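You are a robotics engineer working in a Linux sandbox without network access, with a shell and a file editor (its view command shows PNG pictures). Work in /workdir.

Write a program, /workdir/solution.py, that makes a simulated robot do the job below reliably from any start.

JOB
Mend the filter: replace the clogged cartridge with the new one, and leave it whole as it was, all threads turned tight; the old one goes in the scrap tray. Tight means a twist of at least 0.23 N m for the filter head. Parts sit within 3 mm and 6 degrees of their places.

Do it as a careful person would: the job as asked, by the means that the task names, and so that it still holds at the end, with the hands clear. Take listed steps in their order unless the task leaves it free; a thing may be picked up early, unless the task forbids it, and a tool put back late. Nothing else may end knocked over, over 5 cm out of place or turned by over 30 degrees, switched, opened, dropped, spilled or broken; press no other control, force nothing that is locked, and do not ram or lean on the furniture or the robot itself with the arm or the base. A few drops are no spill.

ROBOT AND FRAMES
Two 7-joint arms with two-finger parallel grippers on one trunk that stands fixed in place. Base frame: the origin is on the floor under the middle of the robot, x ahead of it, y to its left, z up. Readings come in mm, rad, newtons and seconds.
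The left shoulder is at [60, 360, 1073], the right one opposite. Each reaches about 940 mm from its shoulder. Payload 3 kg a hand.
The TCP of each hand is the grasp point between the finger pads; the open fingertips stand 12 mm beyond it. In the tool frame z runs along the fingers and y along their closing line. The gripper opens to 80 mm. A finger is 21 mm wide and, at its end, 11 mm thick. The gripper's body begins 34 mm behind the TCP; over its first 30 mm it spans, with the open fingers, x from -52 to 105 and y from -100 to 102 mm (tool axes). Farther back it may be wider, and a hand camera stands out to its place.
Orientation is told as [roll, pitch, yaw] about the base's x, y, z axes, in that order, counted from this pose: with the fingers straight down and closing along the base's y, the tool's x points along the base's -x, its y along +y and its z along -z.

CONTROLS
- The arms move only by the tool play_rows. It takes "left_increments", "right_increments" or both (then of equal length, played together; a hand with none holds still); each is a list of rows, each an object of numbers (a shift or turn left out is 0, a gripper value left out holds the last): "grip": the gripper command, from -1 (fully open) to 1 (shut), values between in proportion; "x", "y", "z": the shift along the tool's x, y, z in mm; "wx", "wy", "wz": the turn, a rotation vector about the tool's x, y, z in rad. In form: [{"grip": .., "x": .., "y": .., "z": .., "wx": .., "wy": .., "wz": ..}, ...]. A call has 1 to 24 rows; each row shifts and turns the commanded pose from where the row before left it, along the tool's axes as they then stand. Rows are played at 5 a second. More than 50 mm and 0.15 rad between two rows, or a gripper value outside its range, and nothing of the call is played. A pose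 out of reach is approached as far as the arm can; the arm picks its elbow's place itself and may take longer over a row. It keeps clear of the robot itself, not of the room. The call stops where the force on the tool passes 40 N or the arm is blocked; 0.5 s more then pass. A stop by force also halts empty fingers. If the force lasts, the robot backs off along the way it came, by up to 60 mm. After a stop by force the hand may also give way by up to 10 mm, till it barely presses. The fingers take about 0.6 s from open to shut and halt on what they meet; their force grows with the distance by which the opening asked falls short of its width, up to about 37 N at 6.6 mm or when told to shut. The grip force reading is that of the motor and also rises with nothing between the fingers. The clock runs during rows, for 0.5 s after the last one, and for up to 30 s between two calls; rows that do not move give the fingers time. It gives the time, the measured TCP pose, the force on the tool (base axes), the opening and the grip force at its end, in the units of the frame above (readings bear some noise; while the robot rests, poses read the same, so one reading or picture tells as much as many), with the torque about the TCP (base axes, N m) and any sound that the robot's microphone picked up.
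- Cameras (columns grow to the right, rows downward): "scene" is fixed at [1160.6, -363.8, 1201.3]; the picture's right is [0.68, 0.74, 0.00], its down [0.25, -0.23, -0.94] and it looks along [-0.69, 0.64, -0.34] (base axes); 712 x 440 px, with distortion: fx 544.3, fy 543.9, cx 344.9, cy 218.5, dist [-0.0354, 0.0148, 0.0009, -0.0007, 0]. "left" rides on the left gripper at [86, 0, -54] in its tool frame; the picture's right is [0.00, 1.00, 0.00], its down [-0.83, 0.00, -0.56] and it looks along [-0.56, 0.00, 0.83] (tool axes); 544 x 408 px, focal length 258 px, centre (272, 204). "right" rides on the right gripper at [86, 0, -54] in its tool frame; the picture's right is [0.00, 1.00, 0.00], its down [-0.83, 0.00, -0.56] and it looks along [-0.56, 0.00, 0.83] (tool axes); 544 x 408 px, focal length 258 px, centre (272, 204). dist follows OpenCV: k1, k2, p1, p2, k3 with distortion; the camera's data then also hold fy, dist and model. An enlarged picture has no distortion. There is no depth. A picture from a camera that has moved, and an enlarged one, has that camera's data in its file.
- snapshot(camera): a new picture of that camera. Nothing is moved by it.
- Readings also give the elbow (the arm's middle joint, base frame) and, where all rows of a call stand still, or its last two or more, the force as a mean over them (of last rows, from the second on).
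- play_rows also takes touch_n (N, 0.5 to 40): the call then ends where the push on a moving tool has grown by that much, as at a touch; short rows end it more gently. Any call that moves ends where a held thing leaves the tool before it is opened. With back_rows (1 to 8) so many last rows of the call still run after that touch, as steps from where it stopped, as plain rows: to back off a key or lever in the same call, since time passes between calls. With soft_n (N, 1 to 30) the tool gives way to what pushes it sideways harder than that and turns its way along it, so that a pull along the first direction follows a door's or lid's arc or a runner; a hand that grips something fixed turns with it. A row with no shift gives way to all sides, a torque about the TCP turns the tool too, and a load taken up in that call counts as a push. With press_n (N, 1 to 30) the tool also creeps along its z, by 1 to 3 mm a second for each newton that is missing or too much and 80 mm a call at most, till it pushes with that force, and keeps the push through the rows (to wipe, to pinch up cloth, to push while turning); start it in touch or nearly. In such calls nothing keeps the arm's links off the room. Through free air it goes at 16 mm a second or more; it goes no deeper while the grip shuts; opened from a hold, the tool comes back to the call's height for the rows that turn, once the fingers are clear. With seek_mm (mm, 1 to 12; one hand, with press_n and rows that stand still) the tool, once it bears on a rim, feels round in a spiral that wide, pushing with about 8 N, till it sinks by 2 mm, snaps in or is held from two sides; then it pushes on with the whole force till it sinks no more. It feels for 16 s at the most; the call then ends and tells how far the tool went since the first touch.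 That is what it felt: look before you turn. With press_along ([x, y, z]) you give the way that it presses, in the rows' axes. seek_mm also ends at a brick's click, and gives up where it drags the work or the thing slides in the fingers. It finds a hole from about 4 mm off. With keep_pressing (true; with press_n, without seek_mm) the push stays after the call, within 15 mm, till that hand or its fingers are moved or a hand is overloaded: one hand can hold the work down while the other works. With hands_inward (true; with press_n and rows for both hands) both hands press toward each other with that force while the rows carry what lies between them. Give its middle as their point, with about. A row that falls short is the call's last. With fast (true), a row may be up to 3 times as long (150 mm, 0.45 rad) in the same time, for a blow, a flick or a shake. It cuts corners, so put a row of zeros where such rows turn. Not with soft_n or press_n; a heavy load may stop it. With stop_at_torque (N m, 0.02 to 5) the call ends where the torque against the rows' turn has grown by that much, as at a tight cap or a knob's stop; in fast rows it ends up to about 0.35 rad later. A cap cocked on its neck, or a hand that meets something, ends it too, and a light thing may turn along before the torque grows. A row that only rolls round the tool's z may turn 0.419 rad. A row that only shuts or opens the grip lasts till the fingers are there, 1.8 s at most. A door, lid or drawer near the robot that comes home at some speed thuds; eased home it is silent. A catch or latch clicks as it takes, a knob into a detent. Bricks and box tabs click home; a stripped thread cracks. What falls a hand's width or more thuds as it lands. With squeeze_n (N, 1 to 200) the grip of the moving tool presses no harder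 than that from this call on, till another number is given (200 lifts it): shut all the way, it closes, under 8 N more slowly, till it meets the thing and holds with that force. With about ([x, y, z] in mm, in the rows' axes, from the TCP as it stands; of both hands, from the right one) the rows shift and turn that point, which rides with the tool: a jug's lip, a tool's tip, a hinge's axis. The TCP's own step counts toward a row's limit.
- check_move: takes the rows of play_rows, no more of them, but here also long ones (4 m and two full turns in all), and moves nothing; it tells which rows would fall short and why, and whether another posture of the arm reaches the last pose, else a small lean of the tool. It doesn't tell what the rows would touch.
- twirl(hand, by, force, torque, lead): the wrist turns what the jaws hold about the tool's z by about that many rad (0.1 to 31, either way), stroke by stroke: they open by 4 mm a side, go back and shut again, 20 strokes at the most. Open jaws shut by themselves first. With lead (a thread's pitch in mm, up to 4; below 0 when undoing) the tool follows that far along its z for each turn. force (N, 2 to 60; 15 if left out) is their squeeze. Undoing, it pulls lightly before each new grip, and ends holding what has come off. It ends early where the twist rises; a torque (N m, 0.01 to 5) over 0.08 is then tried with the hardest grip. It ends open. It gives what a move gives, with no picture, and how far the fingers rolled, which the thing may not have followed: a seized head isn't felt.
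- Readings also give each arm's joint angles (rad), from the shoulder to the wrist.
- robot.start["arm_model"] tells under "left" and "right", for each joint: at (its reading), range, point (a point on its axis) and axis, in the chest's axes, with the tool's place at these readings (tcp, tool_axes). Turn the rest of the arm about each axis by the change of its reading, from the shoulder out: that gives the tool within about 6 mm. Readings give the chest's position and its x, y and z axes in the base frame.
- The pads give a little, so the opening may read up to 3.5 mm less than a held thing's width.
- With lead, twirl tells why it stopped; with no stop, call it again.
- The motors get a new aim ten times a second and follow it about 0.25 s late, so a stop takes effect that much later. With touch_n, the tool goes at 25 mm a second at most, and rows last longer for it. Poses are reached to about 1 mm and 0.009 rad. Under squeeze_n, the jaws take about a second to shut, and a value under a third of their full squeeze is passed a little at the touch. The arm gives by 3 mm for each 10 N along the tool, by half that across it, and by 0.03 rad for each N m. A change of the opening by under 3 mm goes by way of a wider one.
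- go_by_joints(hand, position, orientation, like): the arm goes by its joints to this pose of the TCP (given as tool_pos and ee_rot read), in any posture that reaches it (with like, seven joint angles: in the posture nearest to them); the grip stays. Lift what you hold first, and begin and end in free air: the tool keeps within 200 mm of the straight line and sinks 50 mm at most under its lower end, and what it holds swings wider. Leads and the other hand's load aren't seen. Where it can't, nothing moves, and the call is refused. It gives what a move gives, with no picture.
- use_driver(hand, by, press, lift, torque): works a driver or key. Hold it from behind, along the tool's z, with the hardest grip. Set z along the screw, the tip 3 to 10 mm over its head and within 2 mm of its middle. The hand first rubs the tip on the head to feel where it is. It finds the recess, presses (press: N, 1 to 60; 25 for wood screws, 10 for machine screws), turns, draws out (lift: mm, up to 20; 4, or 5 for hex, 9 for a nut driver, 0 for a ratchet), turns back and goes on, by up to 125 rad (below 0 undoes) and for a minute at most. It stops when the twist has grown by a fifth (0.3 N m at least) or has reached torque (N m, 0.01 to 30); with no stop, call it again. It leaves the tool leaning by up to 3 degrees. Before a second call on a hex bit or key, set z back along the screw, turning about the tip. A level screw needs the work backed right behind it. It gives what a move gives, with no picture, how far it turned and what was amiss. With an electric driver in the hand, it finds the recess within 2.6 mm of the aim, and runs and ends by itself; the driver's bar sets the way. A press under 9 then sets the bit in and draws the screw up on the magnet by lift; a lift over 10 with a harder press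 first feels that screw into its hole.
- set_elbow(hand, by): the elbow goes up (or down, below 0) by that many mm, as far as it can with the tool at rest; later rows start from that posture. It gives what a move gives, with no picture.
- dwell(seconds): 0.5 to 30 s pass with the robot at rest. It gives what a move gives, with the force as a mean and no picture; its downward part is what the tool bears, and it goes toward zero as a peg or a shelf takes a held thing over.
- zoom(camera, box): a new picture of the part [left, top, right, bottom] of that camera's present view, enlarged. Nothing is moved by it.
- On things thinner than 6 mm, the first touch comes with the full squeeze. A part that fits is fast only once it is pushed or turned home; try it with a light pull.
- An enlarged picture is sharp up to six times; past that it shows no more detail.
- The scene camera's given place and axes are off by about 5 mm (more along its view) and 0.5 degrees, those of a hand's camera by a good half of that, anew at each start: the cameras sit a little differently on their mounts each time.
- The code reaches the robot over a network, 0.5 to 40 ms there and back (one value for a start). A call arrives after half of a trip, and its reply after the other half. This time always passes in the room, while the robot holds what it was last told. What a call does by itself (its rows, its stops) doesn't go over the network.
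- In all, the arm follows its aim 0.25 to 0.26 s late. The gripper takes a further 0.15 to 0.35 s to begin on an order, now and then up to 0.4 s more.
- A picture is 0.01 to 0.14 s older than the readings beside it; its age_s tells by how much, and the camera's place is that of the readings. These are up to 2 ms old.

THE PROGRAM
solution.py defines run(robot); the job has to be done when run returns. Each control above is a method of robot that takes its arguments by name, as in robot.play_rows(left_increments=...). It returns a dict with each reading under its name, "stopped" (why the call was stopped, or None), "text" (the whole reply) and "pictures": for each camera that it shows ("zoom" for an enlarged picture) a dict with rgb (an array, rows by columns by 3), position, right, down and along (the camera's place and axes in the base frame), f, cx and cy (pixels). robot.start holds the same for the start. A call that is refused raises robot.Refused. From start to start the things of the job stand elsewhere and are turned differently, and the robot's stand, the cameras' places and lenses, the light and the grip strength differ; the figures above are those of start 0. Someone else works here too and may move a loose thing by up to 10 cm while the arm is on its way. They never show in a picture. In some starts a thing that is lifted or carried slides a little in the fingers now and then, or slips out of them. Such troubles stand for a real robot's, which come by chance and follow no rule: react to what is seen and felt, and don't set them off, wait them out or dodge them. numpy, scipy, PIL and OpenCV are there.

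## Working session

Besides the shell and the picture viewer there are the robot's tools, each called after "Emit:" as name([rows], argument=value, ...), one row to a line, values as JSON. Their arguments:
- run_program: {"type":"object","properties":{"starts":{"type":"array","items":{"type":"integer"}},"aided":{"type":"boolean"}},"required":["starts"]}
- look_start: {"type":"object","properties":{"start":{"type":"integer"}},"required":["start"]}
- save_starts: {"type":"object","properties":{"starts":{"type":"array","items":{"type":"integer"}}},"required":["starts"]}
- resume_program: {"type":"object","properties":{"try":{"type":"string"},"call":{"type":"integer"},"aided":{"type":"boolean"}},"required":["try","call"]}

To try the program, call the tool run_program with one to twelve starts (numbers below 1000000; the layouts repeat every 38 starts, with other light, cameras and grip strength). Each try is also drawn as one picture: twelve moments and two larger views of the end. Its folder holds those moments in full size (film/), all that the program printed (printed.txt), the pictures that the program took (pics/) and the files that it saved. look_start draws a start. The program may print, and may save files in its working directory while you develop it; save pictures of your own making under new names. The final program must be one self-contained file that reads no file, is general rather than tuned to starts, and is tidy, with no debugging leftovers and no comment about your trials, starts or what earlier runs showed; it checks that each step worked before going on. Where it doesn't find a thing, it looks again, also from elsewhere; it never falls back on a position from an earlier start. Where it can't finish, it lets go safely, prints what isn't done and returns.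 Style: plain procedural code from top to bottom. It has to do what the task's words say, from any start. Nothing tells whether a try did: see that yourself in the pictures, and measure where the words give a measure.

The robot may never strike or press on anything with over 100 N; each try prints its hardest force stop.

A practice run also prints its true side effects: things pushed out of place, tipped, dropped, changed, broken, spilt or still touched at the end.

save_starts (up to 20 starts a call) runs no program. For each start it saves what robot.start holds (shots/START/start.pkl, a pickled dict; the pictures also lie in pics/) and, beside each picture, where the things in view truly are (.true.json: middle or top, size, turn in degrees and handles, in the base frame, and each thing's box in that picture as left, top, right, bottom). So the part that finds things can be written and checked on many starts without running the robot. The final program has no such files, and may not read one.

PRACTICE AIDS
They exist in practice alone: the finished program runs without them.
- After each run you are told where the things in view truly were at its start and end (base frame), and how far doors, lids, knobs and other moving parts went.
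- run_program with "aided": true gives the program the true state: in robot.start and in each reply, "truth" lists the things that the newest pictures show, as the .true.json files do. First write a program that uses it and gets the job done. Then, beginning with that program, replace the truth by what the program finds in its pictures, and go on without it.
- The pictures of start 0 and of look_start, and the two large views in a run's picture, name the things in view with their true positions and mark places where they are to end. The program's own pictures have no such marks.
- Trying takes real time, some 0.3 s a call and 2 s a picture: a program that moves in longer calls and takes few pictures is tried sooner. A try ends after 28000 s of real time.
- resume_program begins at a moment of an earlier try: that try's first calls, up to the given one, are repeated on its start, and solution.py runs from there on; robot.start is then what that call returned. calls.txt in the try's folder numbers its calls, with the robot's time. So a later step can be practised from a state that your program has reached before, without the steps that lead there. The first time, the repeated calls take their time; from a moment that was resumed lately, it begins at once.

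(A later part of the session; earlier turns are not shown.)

Emit:
run_program(starts=[1024,1025,1026,1027,1028,1029,1030,1031,1032,1033,1034,1035])

```text
start 1024: the program ran to its end; ended at 721 s after 369 calls; force stops 0; side effects: none; picture: runs/055_start1024/film.png
truly, at the start (base frame, mm): filter bowl middle [751.0, 68.0, 819.0], turned -30.0 degrees; new cartridge middle [655.0, 223.0, 830.0], turned -78.0 degrees; filter head middle [751.0, 68.0, 879.0], turned -30.0 degrees; tray top [632.0, 36.0, 784.0], turned -90.0 degrees; scrap tray middle [632.0, 36.0, 792.0], turned -90.0 degrees
truly, at the end (base frame, mm): filter bowl middle [752.0, 68.0, 819.0], turned -28.0 degrees; filter head middle [752.0, 68.0, 879.0], turned -30.0 degrees; clogged cartridge middle [631.0, 35.0, 834.0], turned -49.0 degrees; tray top [632.0, 36.0, 784.0], turned -90.0 degrees
truly, parts that move: right upper drawer slides from 0 (shut) to 410 (open) mm: 0 at the start, 0 to 0 on the way, 0 at the end; counter cupboard door turns from 0 (shut) to 105 (open) degrees: 0 at the start, 0 to 0 on the way, 0 at the end
Trouble: a part slipped out of the fingers

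start 1025: the program ran to its end; ended at 720 s after 378 calls; force stops 0; side effects: none; picture: runs/055_start1025/film.png
truly, at the start (base frame, mm): filter bowl middle [808.0, 77.0, 819.0], turned -22.0 degrees; new cartridge middle [844.0, 177.0, 830.0], turned -123.0 degrees; filter head middle [808.0, 77.0, 879.0], turned -22.0 degrees; tray top [710.0, -65.0, 784.0], turned 0.0 degrees; scrap tray middle [710.0, -65.0, 792.0], turned 0.0 degrees
truly, at the end (base frame, mm): filter bowl middle [808.0, 78.0, 819.0], turned -22.0 degrees; filter head middle [808.0, 78.0, 879.0], turned -21.0 degrees; clogged cartridge middle [708.0, -64.0, 834.0], turned -23.0 degrees; tray top [710.0, -65.0, 784.0], turned 0.0 degrees
truly, parts that move: counter cupboard door turns from 0 (shut) to 105 (open) degrees: 0 at the start, 0 to 0 on the way, 0 at the end; right upper drawer slides from 0 (shut) to 410 (open) mm: 0 at the start, 0 to 0 on the way, 0 at the end
Trouble: a part slipped out of the fingers
Trouble: a part slipped out of the fingers

start 1026: the program ran to its end; ended at 711 s after 368 calls; force stops 0; side effects: none; picture: runs/055_start1026/film.png
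truly, at the start (base frame, mm): filter bowl middle [656.0, 282.0, 819.0], turned -55.0 degrees; new cartridge middle [811.0, 323.0, 830.0], turned -14.0 degrees; filter head middle [656.0, 282.0, 879.0], turned -55.0 degrees; tray top [710.0, -15.0, 784.0], turned 0.0 degrees; scrap tray middle [710.0, -15.0, 792.0], turned 0.0 degrees
truly, at the end (base frame, mm): filter bowl middle [656.0, 282.0, 819.0], turned -54.0 degrees; filter head middle [656.0, 282.0, 879.0], turned -55.0 degrees; clogged cartridge middle [709.0, -17.0, 834.0], turned -68.0 degrees; tray top [710.0, -15.0, 784.0], turned 0.0 degrees
truly, parts that move: right upper drawer slides from 0 (shut) to 410 (open) mm: 0 at the start, 0 to 0 on the way, 0 at the end; counter cupboard door turns from 0 (shut) to 105 (open) degrees: 0 at the start, 0 to 0 on the way, 0 at the end

start 1027: the program ran to its end; ended at 691 s after 357 calls; force stops 0; side effects: none; picture: runs/055_start1027/film.png
truly, at the start (base frame, mm): filter bowl middle [769.0, 91.0, 819.0], turned -71.0 degrees; new cartridge middle [858.0, 28.0, 830.0], turned -85.0 degrees; filter head middle [769.0, 91.0, 879.0], turned -71.0 degrees; tray top [782.0, -110.0, 784.0], turned 111.0 degrees; scrap tray middle [782.0, -110.0, 792.0], turned 111.0 degrees
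truly, at the end (base frame, mm): filter bowl middle [770.0, 92.0, 819.0], turned -70.0 degrees; filter head middle [770.0, 92.0, 879.0], turned -70.0 degrees; clogged cartridge middle [780.0, -112.0, 834.0], turned -67.0 degrees; tray top [782.0, -110.0, 784.0], turned 111.0 degrees
truly, parts that move: right upper drawer slides from 0 (shut) to 410 (open) mm: 0 at the start, 0 to 0 on the way, 0 at the end; counter cupboard door turns from 0 (shut) to 105 (open) degrees: 0 at the start, 0 to 0 on the way, 0 at the end

start 1028: the program ran to its end; ended at 736 s after 400 calls; force stops 0; side effects: none; picture: runs/055_start1028/film.png
truly, at the start (base frame, mm): filter bowl middle [600.0, -10.0, 819.0], turned -34.0 degrees; new cartridge middle [725.0, -96.0, 830.0], turned -124.0 degrees; filter head middle [600.0, -10.0, 879.0], turned -34.0 degrees; tray top [610.0, -215.0, 784.0], turned 0.0 degrees; lid middle [830.0, 250.0, 828.0], turned -90.0 degrees; body butter jar middle [830.0, 250.0, 805.0], turned -90.0 degrees; hairbrush middle [910.0, 129.0, 800.0], turned 172.0 degrees; scrap tray middle [610.0, -215.0, 792.0], turned 0.0 degrees; toothbrush middle [890.0, 360.0, 788.0], turned 8.0 degrees; cotton bud box lid middle [1025.0, 260.0, 821.0], turned 0.0 degrees; sponge middle [830.0, 470.0, 796.0]; cotton bud middle [1025.0, 234.0, 786.0], turned 0.0 degrees; cotton bud middle [1023.0, 246.0, 786.0], turned 0.0 degrees; right upper drawer middle [664.0, 300.0, 633.0], slid to 0.0 (shut 0.0, open 410.0); cotton bud box middle [1025.0, 260.0, 800.0], turned 0.0 degrees; cotton bud middle [1027.0, 240.0, 786.0], turned 0.0 degrees
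truly, at the end (base frame, mm): filter bowl middle [601.0, -11.0, 819.0], turned -38.0 degrees; new cartridge middle [601.0, -10.0, 835.0], turned -126.0 degrees; filter head middle [601.0, -11.0, 879.0], turned -34.0 degrees; clogged cartridge middle [609.0, -215.0, 834.0], turned -42.0 degrees; tray top [610.0, -215.0, 784.0], turned 0.0 degrees; scrap tray middle [610.0, -215.0, 792.0], turned 0.0 degrees
truly, parts that move: right upper drawer slides from 0 (shut) to 410 (open) mm: 0 at the start, 0 to 0 on the way, 0 at the end; counter cupboard door turns from 0 (shut) to 105 (open) degrees: 0 at the start, 0 to 0 on the way, 0 at the end
Trouble: a part slipped out of the fingers

start 1029: the program ran to its end; ended at 691 s after 361 calls; force stops 0; side effects: none; picture: runs/055_start1029/film.png
truly, at the start (base frame, mm): filter bowl middle [686.0, 142.0, 819.0], turned -95.0 degrees; new cartridge middle [692.0, 42.0, 830.0], turned -28.0 degrees; filter head middle [686.0, 142.0, 879.0], turned -95.0 degrees; tray top [685.0, -90.0, 784.0], turned -2.0 degrees; scrap tray middle [685.0, -90.0, 792.0], turned -2.0 degrees
truly, at the end (base frame, mm): filter bowl middle [685.0, 141.0, 819.0], turned -92.0 degrees; filter head middle [685.0, 141.0, 879.0], turned -95.0 degrees; clogged cartridge middle [685.0, -89.0, 834.0], turned -94.0 degrees; tray top [685.0, -90.0, 784.0], turned -2.0 degrees
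truly, parts that move: right upper drawer slides from 0 (shut) to 410 (open) mm: 0 at the start, 0 to 0 on the way, 0 at the end; counter cupboard door turns from 0 (shut) to 105 (open) degrees: 0 at the start, 0 to 0 on the way, 0 at the end

start 1030: the program ran to its end; ended at 708 s after 370 calls; force stops 0; side effects: none; picture: runs/055_start1030/film.png
truly, at the start (base frame, mm): filter bowl middle [726.0, 118.0, 819.0], turned -128.0 degrees; new cartridge middle [577.0, 282.0, 830.0], turned -142.0 degrees; filter head middle [726.0, 118.0, 879.0], turned -128.0 degrees; tray top [554.0, 86.0, 784.0], turned 108.0 degrees; scrap tray middle [554.0, 86.0, 792.0], turned 108.0 degrees; lid middle [830.0, 400.0, 828.0], turned -90.0 degrees; body butter jar middle [830.0, 400.0, 805.0], turned -90.0 degrees; hairbrush middle [910.0, 279.0, 800.0], turned 172.0 degrees
truly, at the end (base frame, mm): filter bowl middle [725.0, 118.0, 819.0], turned -131.0 degrees; filter head middle [725.0, 118.0, 879.0], turned -128.0 degrees; clogged cartridge middle [554.0, 85.0, 834.0], turned -134.0 degrees; tray top [554.0, 86.0, 784.0], turned 108.0 degrees
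truly, parts that move: right upper drawer slides from 0 (shut) to 410 (open) mm: 0 at the start, 0 to 0 on the way, 0 at the end; counter cupboard door turns from 0 (shut) to 105 (open) degrees: 0 at the start, 0 to 0 on the way, 0 at the end

start 1031: the program ran to its end; ended at 675 s after 351 calls; force stops 0; side effects: none; picture: runs/055_start1031/film.png
truly, at the start (base frame, mm): filter bowl middle [729.0, 134.0, 819.0], turned -74.0 degrees; new cartridge middle [851.0, 203.0, 830.0], turned -51.0 degrees; filter head middle [729.0, 134.0, 879.0], turned -74.0 degrees; tray top [760.0, -65.0, 784.0], turned 0.0 degrees; scrap tray middle [760.0, -65.0, 792.0], turned 0.0 degrees
truly, at the end (base frame, mm): filter bowl middle [728.0, 134.0, 819.0], turned -69.0 degrees; filter head middle [728.0, 134.0, 879.0], turned -75.0 degrees; clogged cartridge middle [758.0, -69.0, 834.0], turned -67.0 degrees; tray top [760.0, -65.0, 784.0], turned 0.0 degrees
truly, parts that move: counter cupboard door turns from 0 (shut) to 105 (open) degrees: 0 at the start, 0 to 0 on the way, 0 at the end; right upper drawer slides from 0 (shut) to 410 (open) mm: 0 at the start, 0 to 0 on the way, 0 at the end

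start 1032: the program ran to its end; ended at 693 s after 356 calls; force stops 0; side effects: none; picture: runs/055_start1032/film.png
truly, at the start (base frame, mm): filter bowl middle [598.0, 243.0, 819.0], turned -131.0 degrees; new cartridge middle [686.0, 254.0, 830.0], turned 106.0 degrees; filter head middle [598.0, 243.0, 879.0], turned -131.0 degrees; tray top [643.0, 61.0, 784.0], turned 106.0 degrees; scrap tray middle [643.0, 61.0, 792.0], turned 106.0 degrees
truly, at the end (base frame, mm): filter bowl middle [598.0, 244.0, 819.0], turned -132.0 degrees; filter head middle [598.0, 244.0, 879.0], turned -131.0 degrees; clogged cartridge middle [642.0, 59.0, 834.0], turned -135.0 degrees; tray top [643.0, 61.0, 784.0], turned 106.0 degrees
truly, parts that move: right upper drawer slides from 0 (shut) to 410 (open) mm: 0 at the start, 0 to 0 on the way, 0 at the end; counter cupboard door turns from 0 (shut) to 105 (open) degrees: 0 at the start, 0 to 0 on the way, 0 at the end

start 1033: the program ran to its end; ended at 706 s after 361 calls; force stops 0; side effects: none; picture: runs/055_start1033/film.png
truly, at the start (base frame, mm): filter bowl middle [749.0, 219.0, 819.0], turned -117.0 degrees; new cartridge middle [704.0, 111.0, 830.0], turned -28.0 degrees; filter head middle [749.0, 219.0, 879.0], turned -117.0 degrees; tray top [760.0, -65.0, 784.0], turned 0.0 degrees; scrap tray middle [760.0, -65.0, 792.0], turned 0.0 degrees
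truly, at the end (base frame, mm): filter bowl middle [751.0, 219.0, 819.0], turned -114.0 degrees; filter head middle [751.0, 219.0, 879.0], turned -116.0 degrees; clogged cartridge middle [761.0, -67.0, 834.0], turned -111.0 degrees; tray top [760.0, -65.0, 784.0], turned 0.0 degrees
truly, parts that move: right upper drawer slides from 0 (shut) to 410 (open) mm: 0 at the start, 0 to 0 on the way, 0 at the end; counter cupboard door turns from 0 (shut) to 105 (open) degrees: 0 at the start, 0 to 0 on the way, 0 at the end

start 1034: the program ran to its end; ended at 775 s after 424 calls; force stops 0; side effects: none; picture: runs/055_start1034/film.png
truly, at the start (base frame, mm): filter bowl middle [608.0, 208.0, 819.0], turned -125.0 degrees; new cartridge middle [609.0, 49.0, 830.0], turned 85.0 degrees; filter head middle [608.0, 208.0, 879.0], turned -125.0 degrees; tray top [660.0, -65.0, 784.0], turned 0.0 degrees; scrap tray middle [660.0, -65.0, 792.0], turned 0.0 degrees
truly, at the end (base frame, mm): filter bowl middle [607.0, 206.0, 819.0], turned -126.0 degrees; filter head middle [607.0, 206.0, 879.0], turned -125.0 degrees; clogged cartridge middle [659.0, -66.0, 834.0], turned -179.0 degrees; tray top [660.0, -65.0, 784.0], turned 0.0 degrees
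truly, parts that move: right upper drawer slides from 0 (shut) to 410 (open) mm: 0 at the start, 0 to 0 on the way, 0 at the end; counter cupboard door turns from 0 (shut) to 105 (open) degrees: 0 at the start, 0 to 0 on the way, 0 at the end

start 1035: the program ran to its end; ended at 694 s after 356 calls; force stops 0; side effects: none; picture: runs/055_start1035/film.png
truly, at the start (base frame, mm): filter bowl middle [755.0, 152.0, 819.0], turned -156.0 degrees; new cartridge middle [903.0, 124.0, 830.0], turned -109.0 degrees; filter head middle [755.0, 152.0, 879.0], turned -156.0 degrees; tray top [760.0, -115.0, 784.0], turned 0.0 degrees; scrap tray middle [760.0, -115.0, 792.0], turned 0.0 degrees; lid middle [980.0, 350.0, 828.0], turned -90.0 degrees
truly, at the end (base frame, mm): filter bowl middle [756.0, 152.0, 819.0], turned -157.0 degrees; filter head middle [756.0, 152.0, 879.0], turned -156.0 degrees; clogged cartridge middle [758.0, -115.0, 834.0], turned -151.0 degrees; tray top [760.0, -115.0, 784.0], turned 0.0 degrees
truly, parts that move: right upper drawer slides from 0 (shut) to 410 (open) mm: 0 at the start, 0 to 0 on the way, 0 at the end; counter cupboard door turns from 0 (shut) to 105 (open) degrees: 0 at the start, 0 to 0 on the way, 0 at the end
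```

```bash
cd /workdir && python3 - <<'E'
from PIL import Image, ImageDraw
import glob
ims=[]
for d in sorted(glob.glob('runs/055_start*')):
    im=Image.open(sorted(glob.glob(d+'/film/*.png'))[-1]).convert('RGB').resize((570,352))
    ImageDraw.Draw(im).text((5,5),d[-4:],fill='yellow'); ims.append(im)
M=Image.new('RGB',(570*3,352*4))
for i,im in enumerate(ims): M.paste(im,(570*(i%3),352*(i//3)))
M.save('v/a.png')
E
cmp solution.py runs/055_start1024/solution.py && echo same; cat runs/055_*/printed.txt | sort | uniq -c
```

```text
same
      4 Trouble: a part slipped out of the fingers
```

View /workdir/v/a.png

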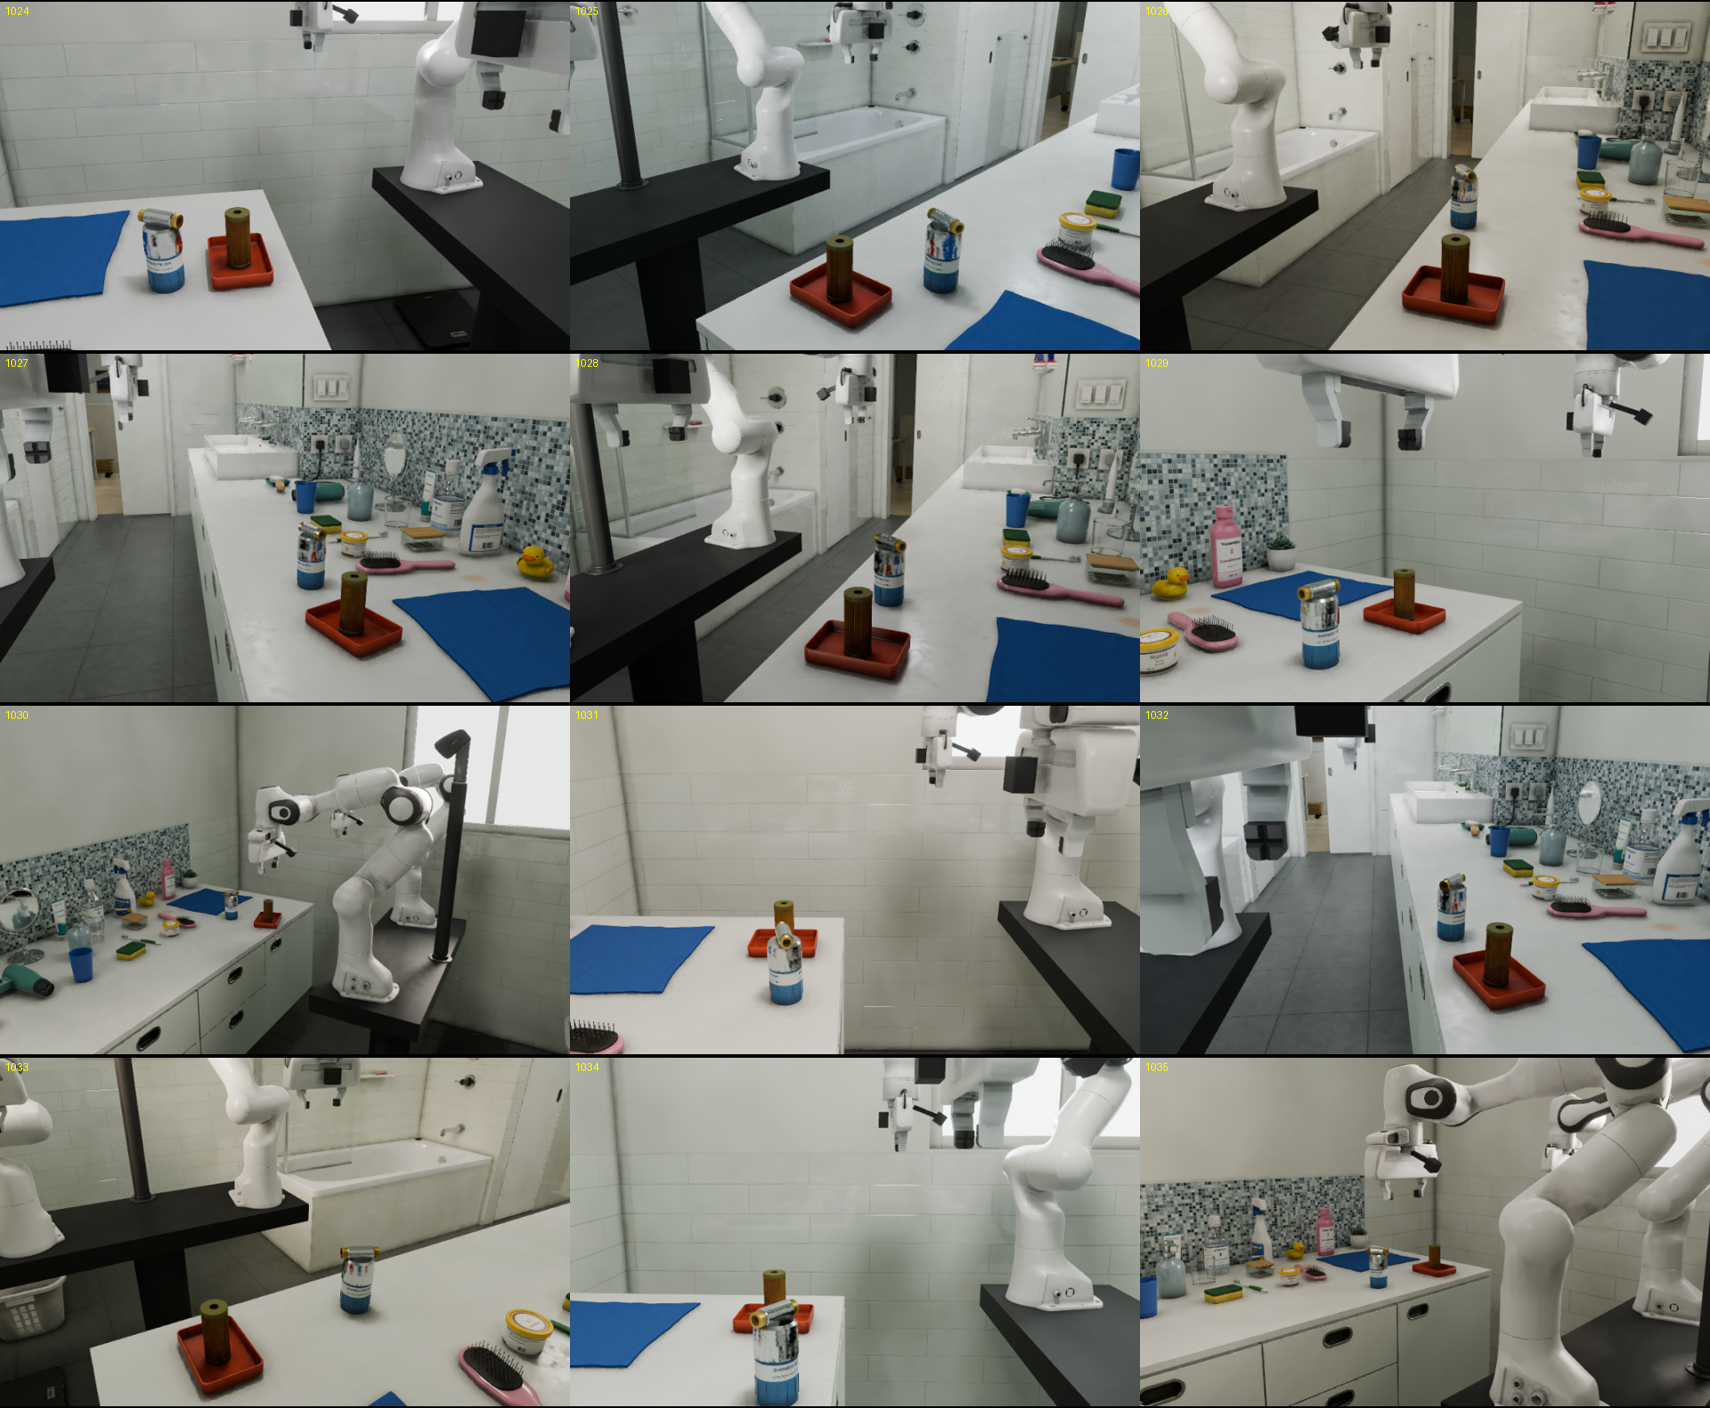

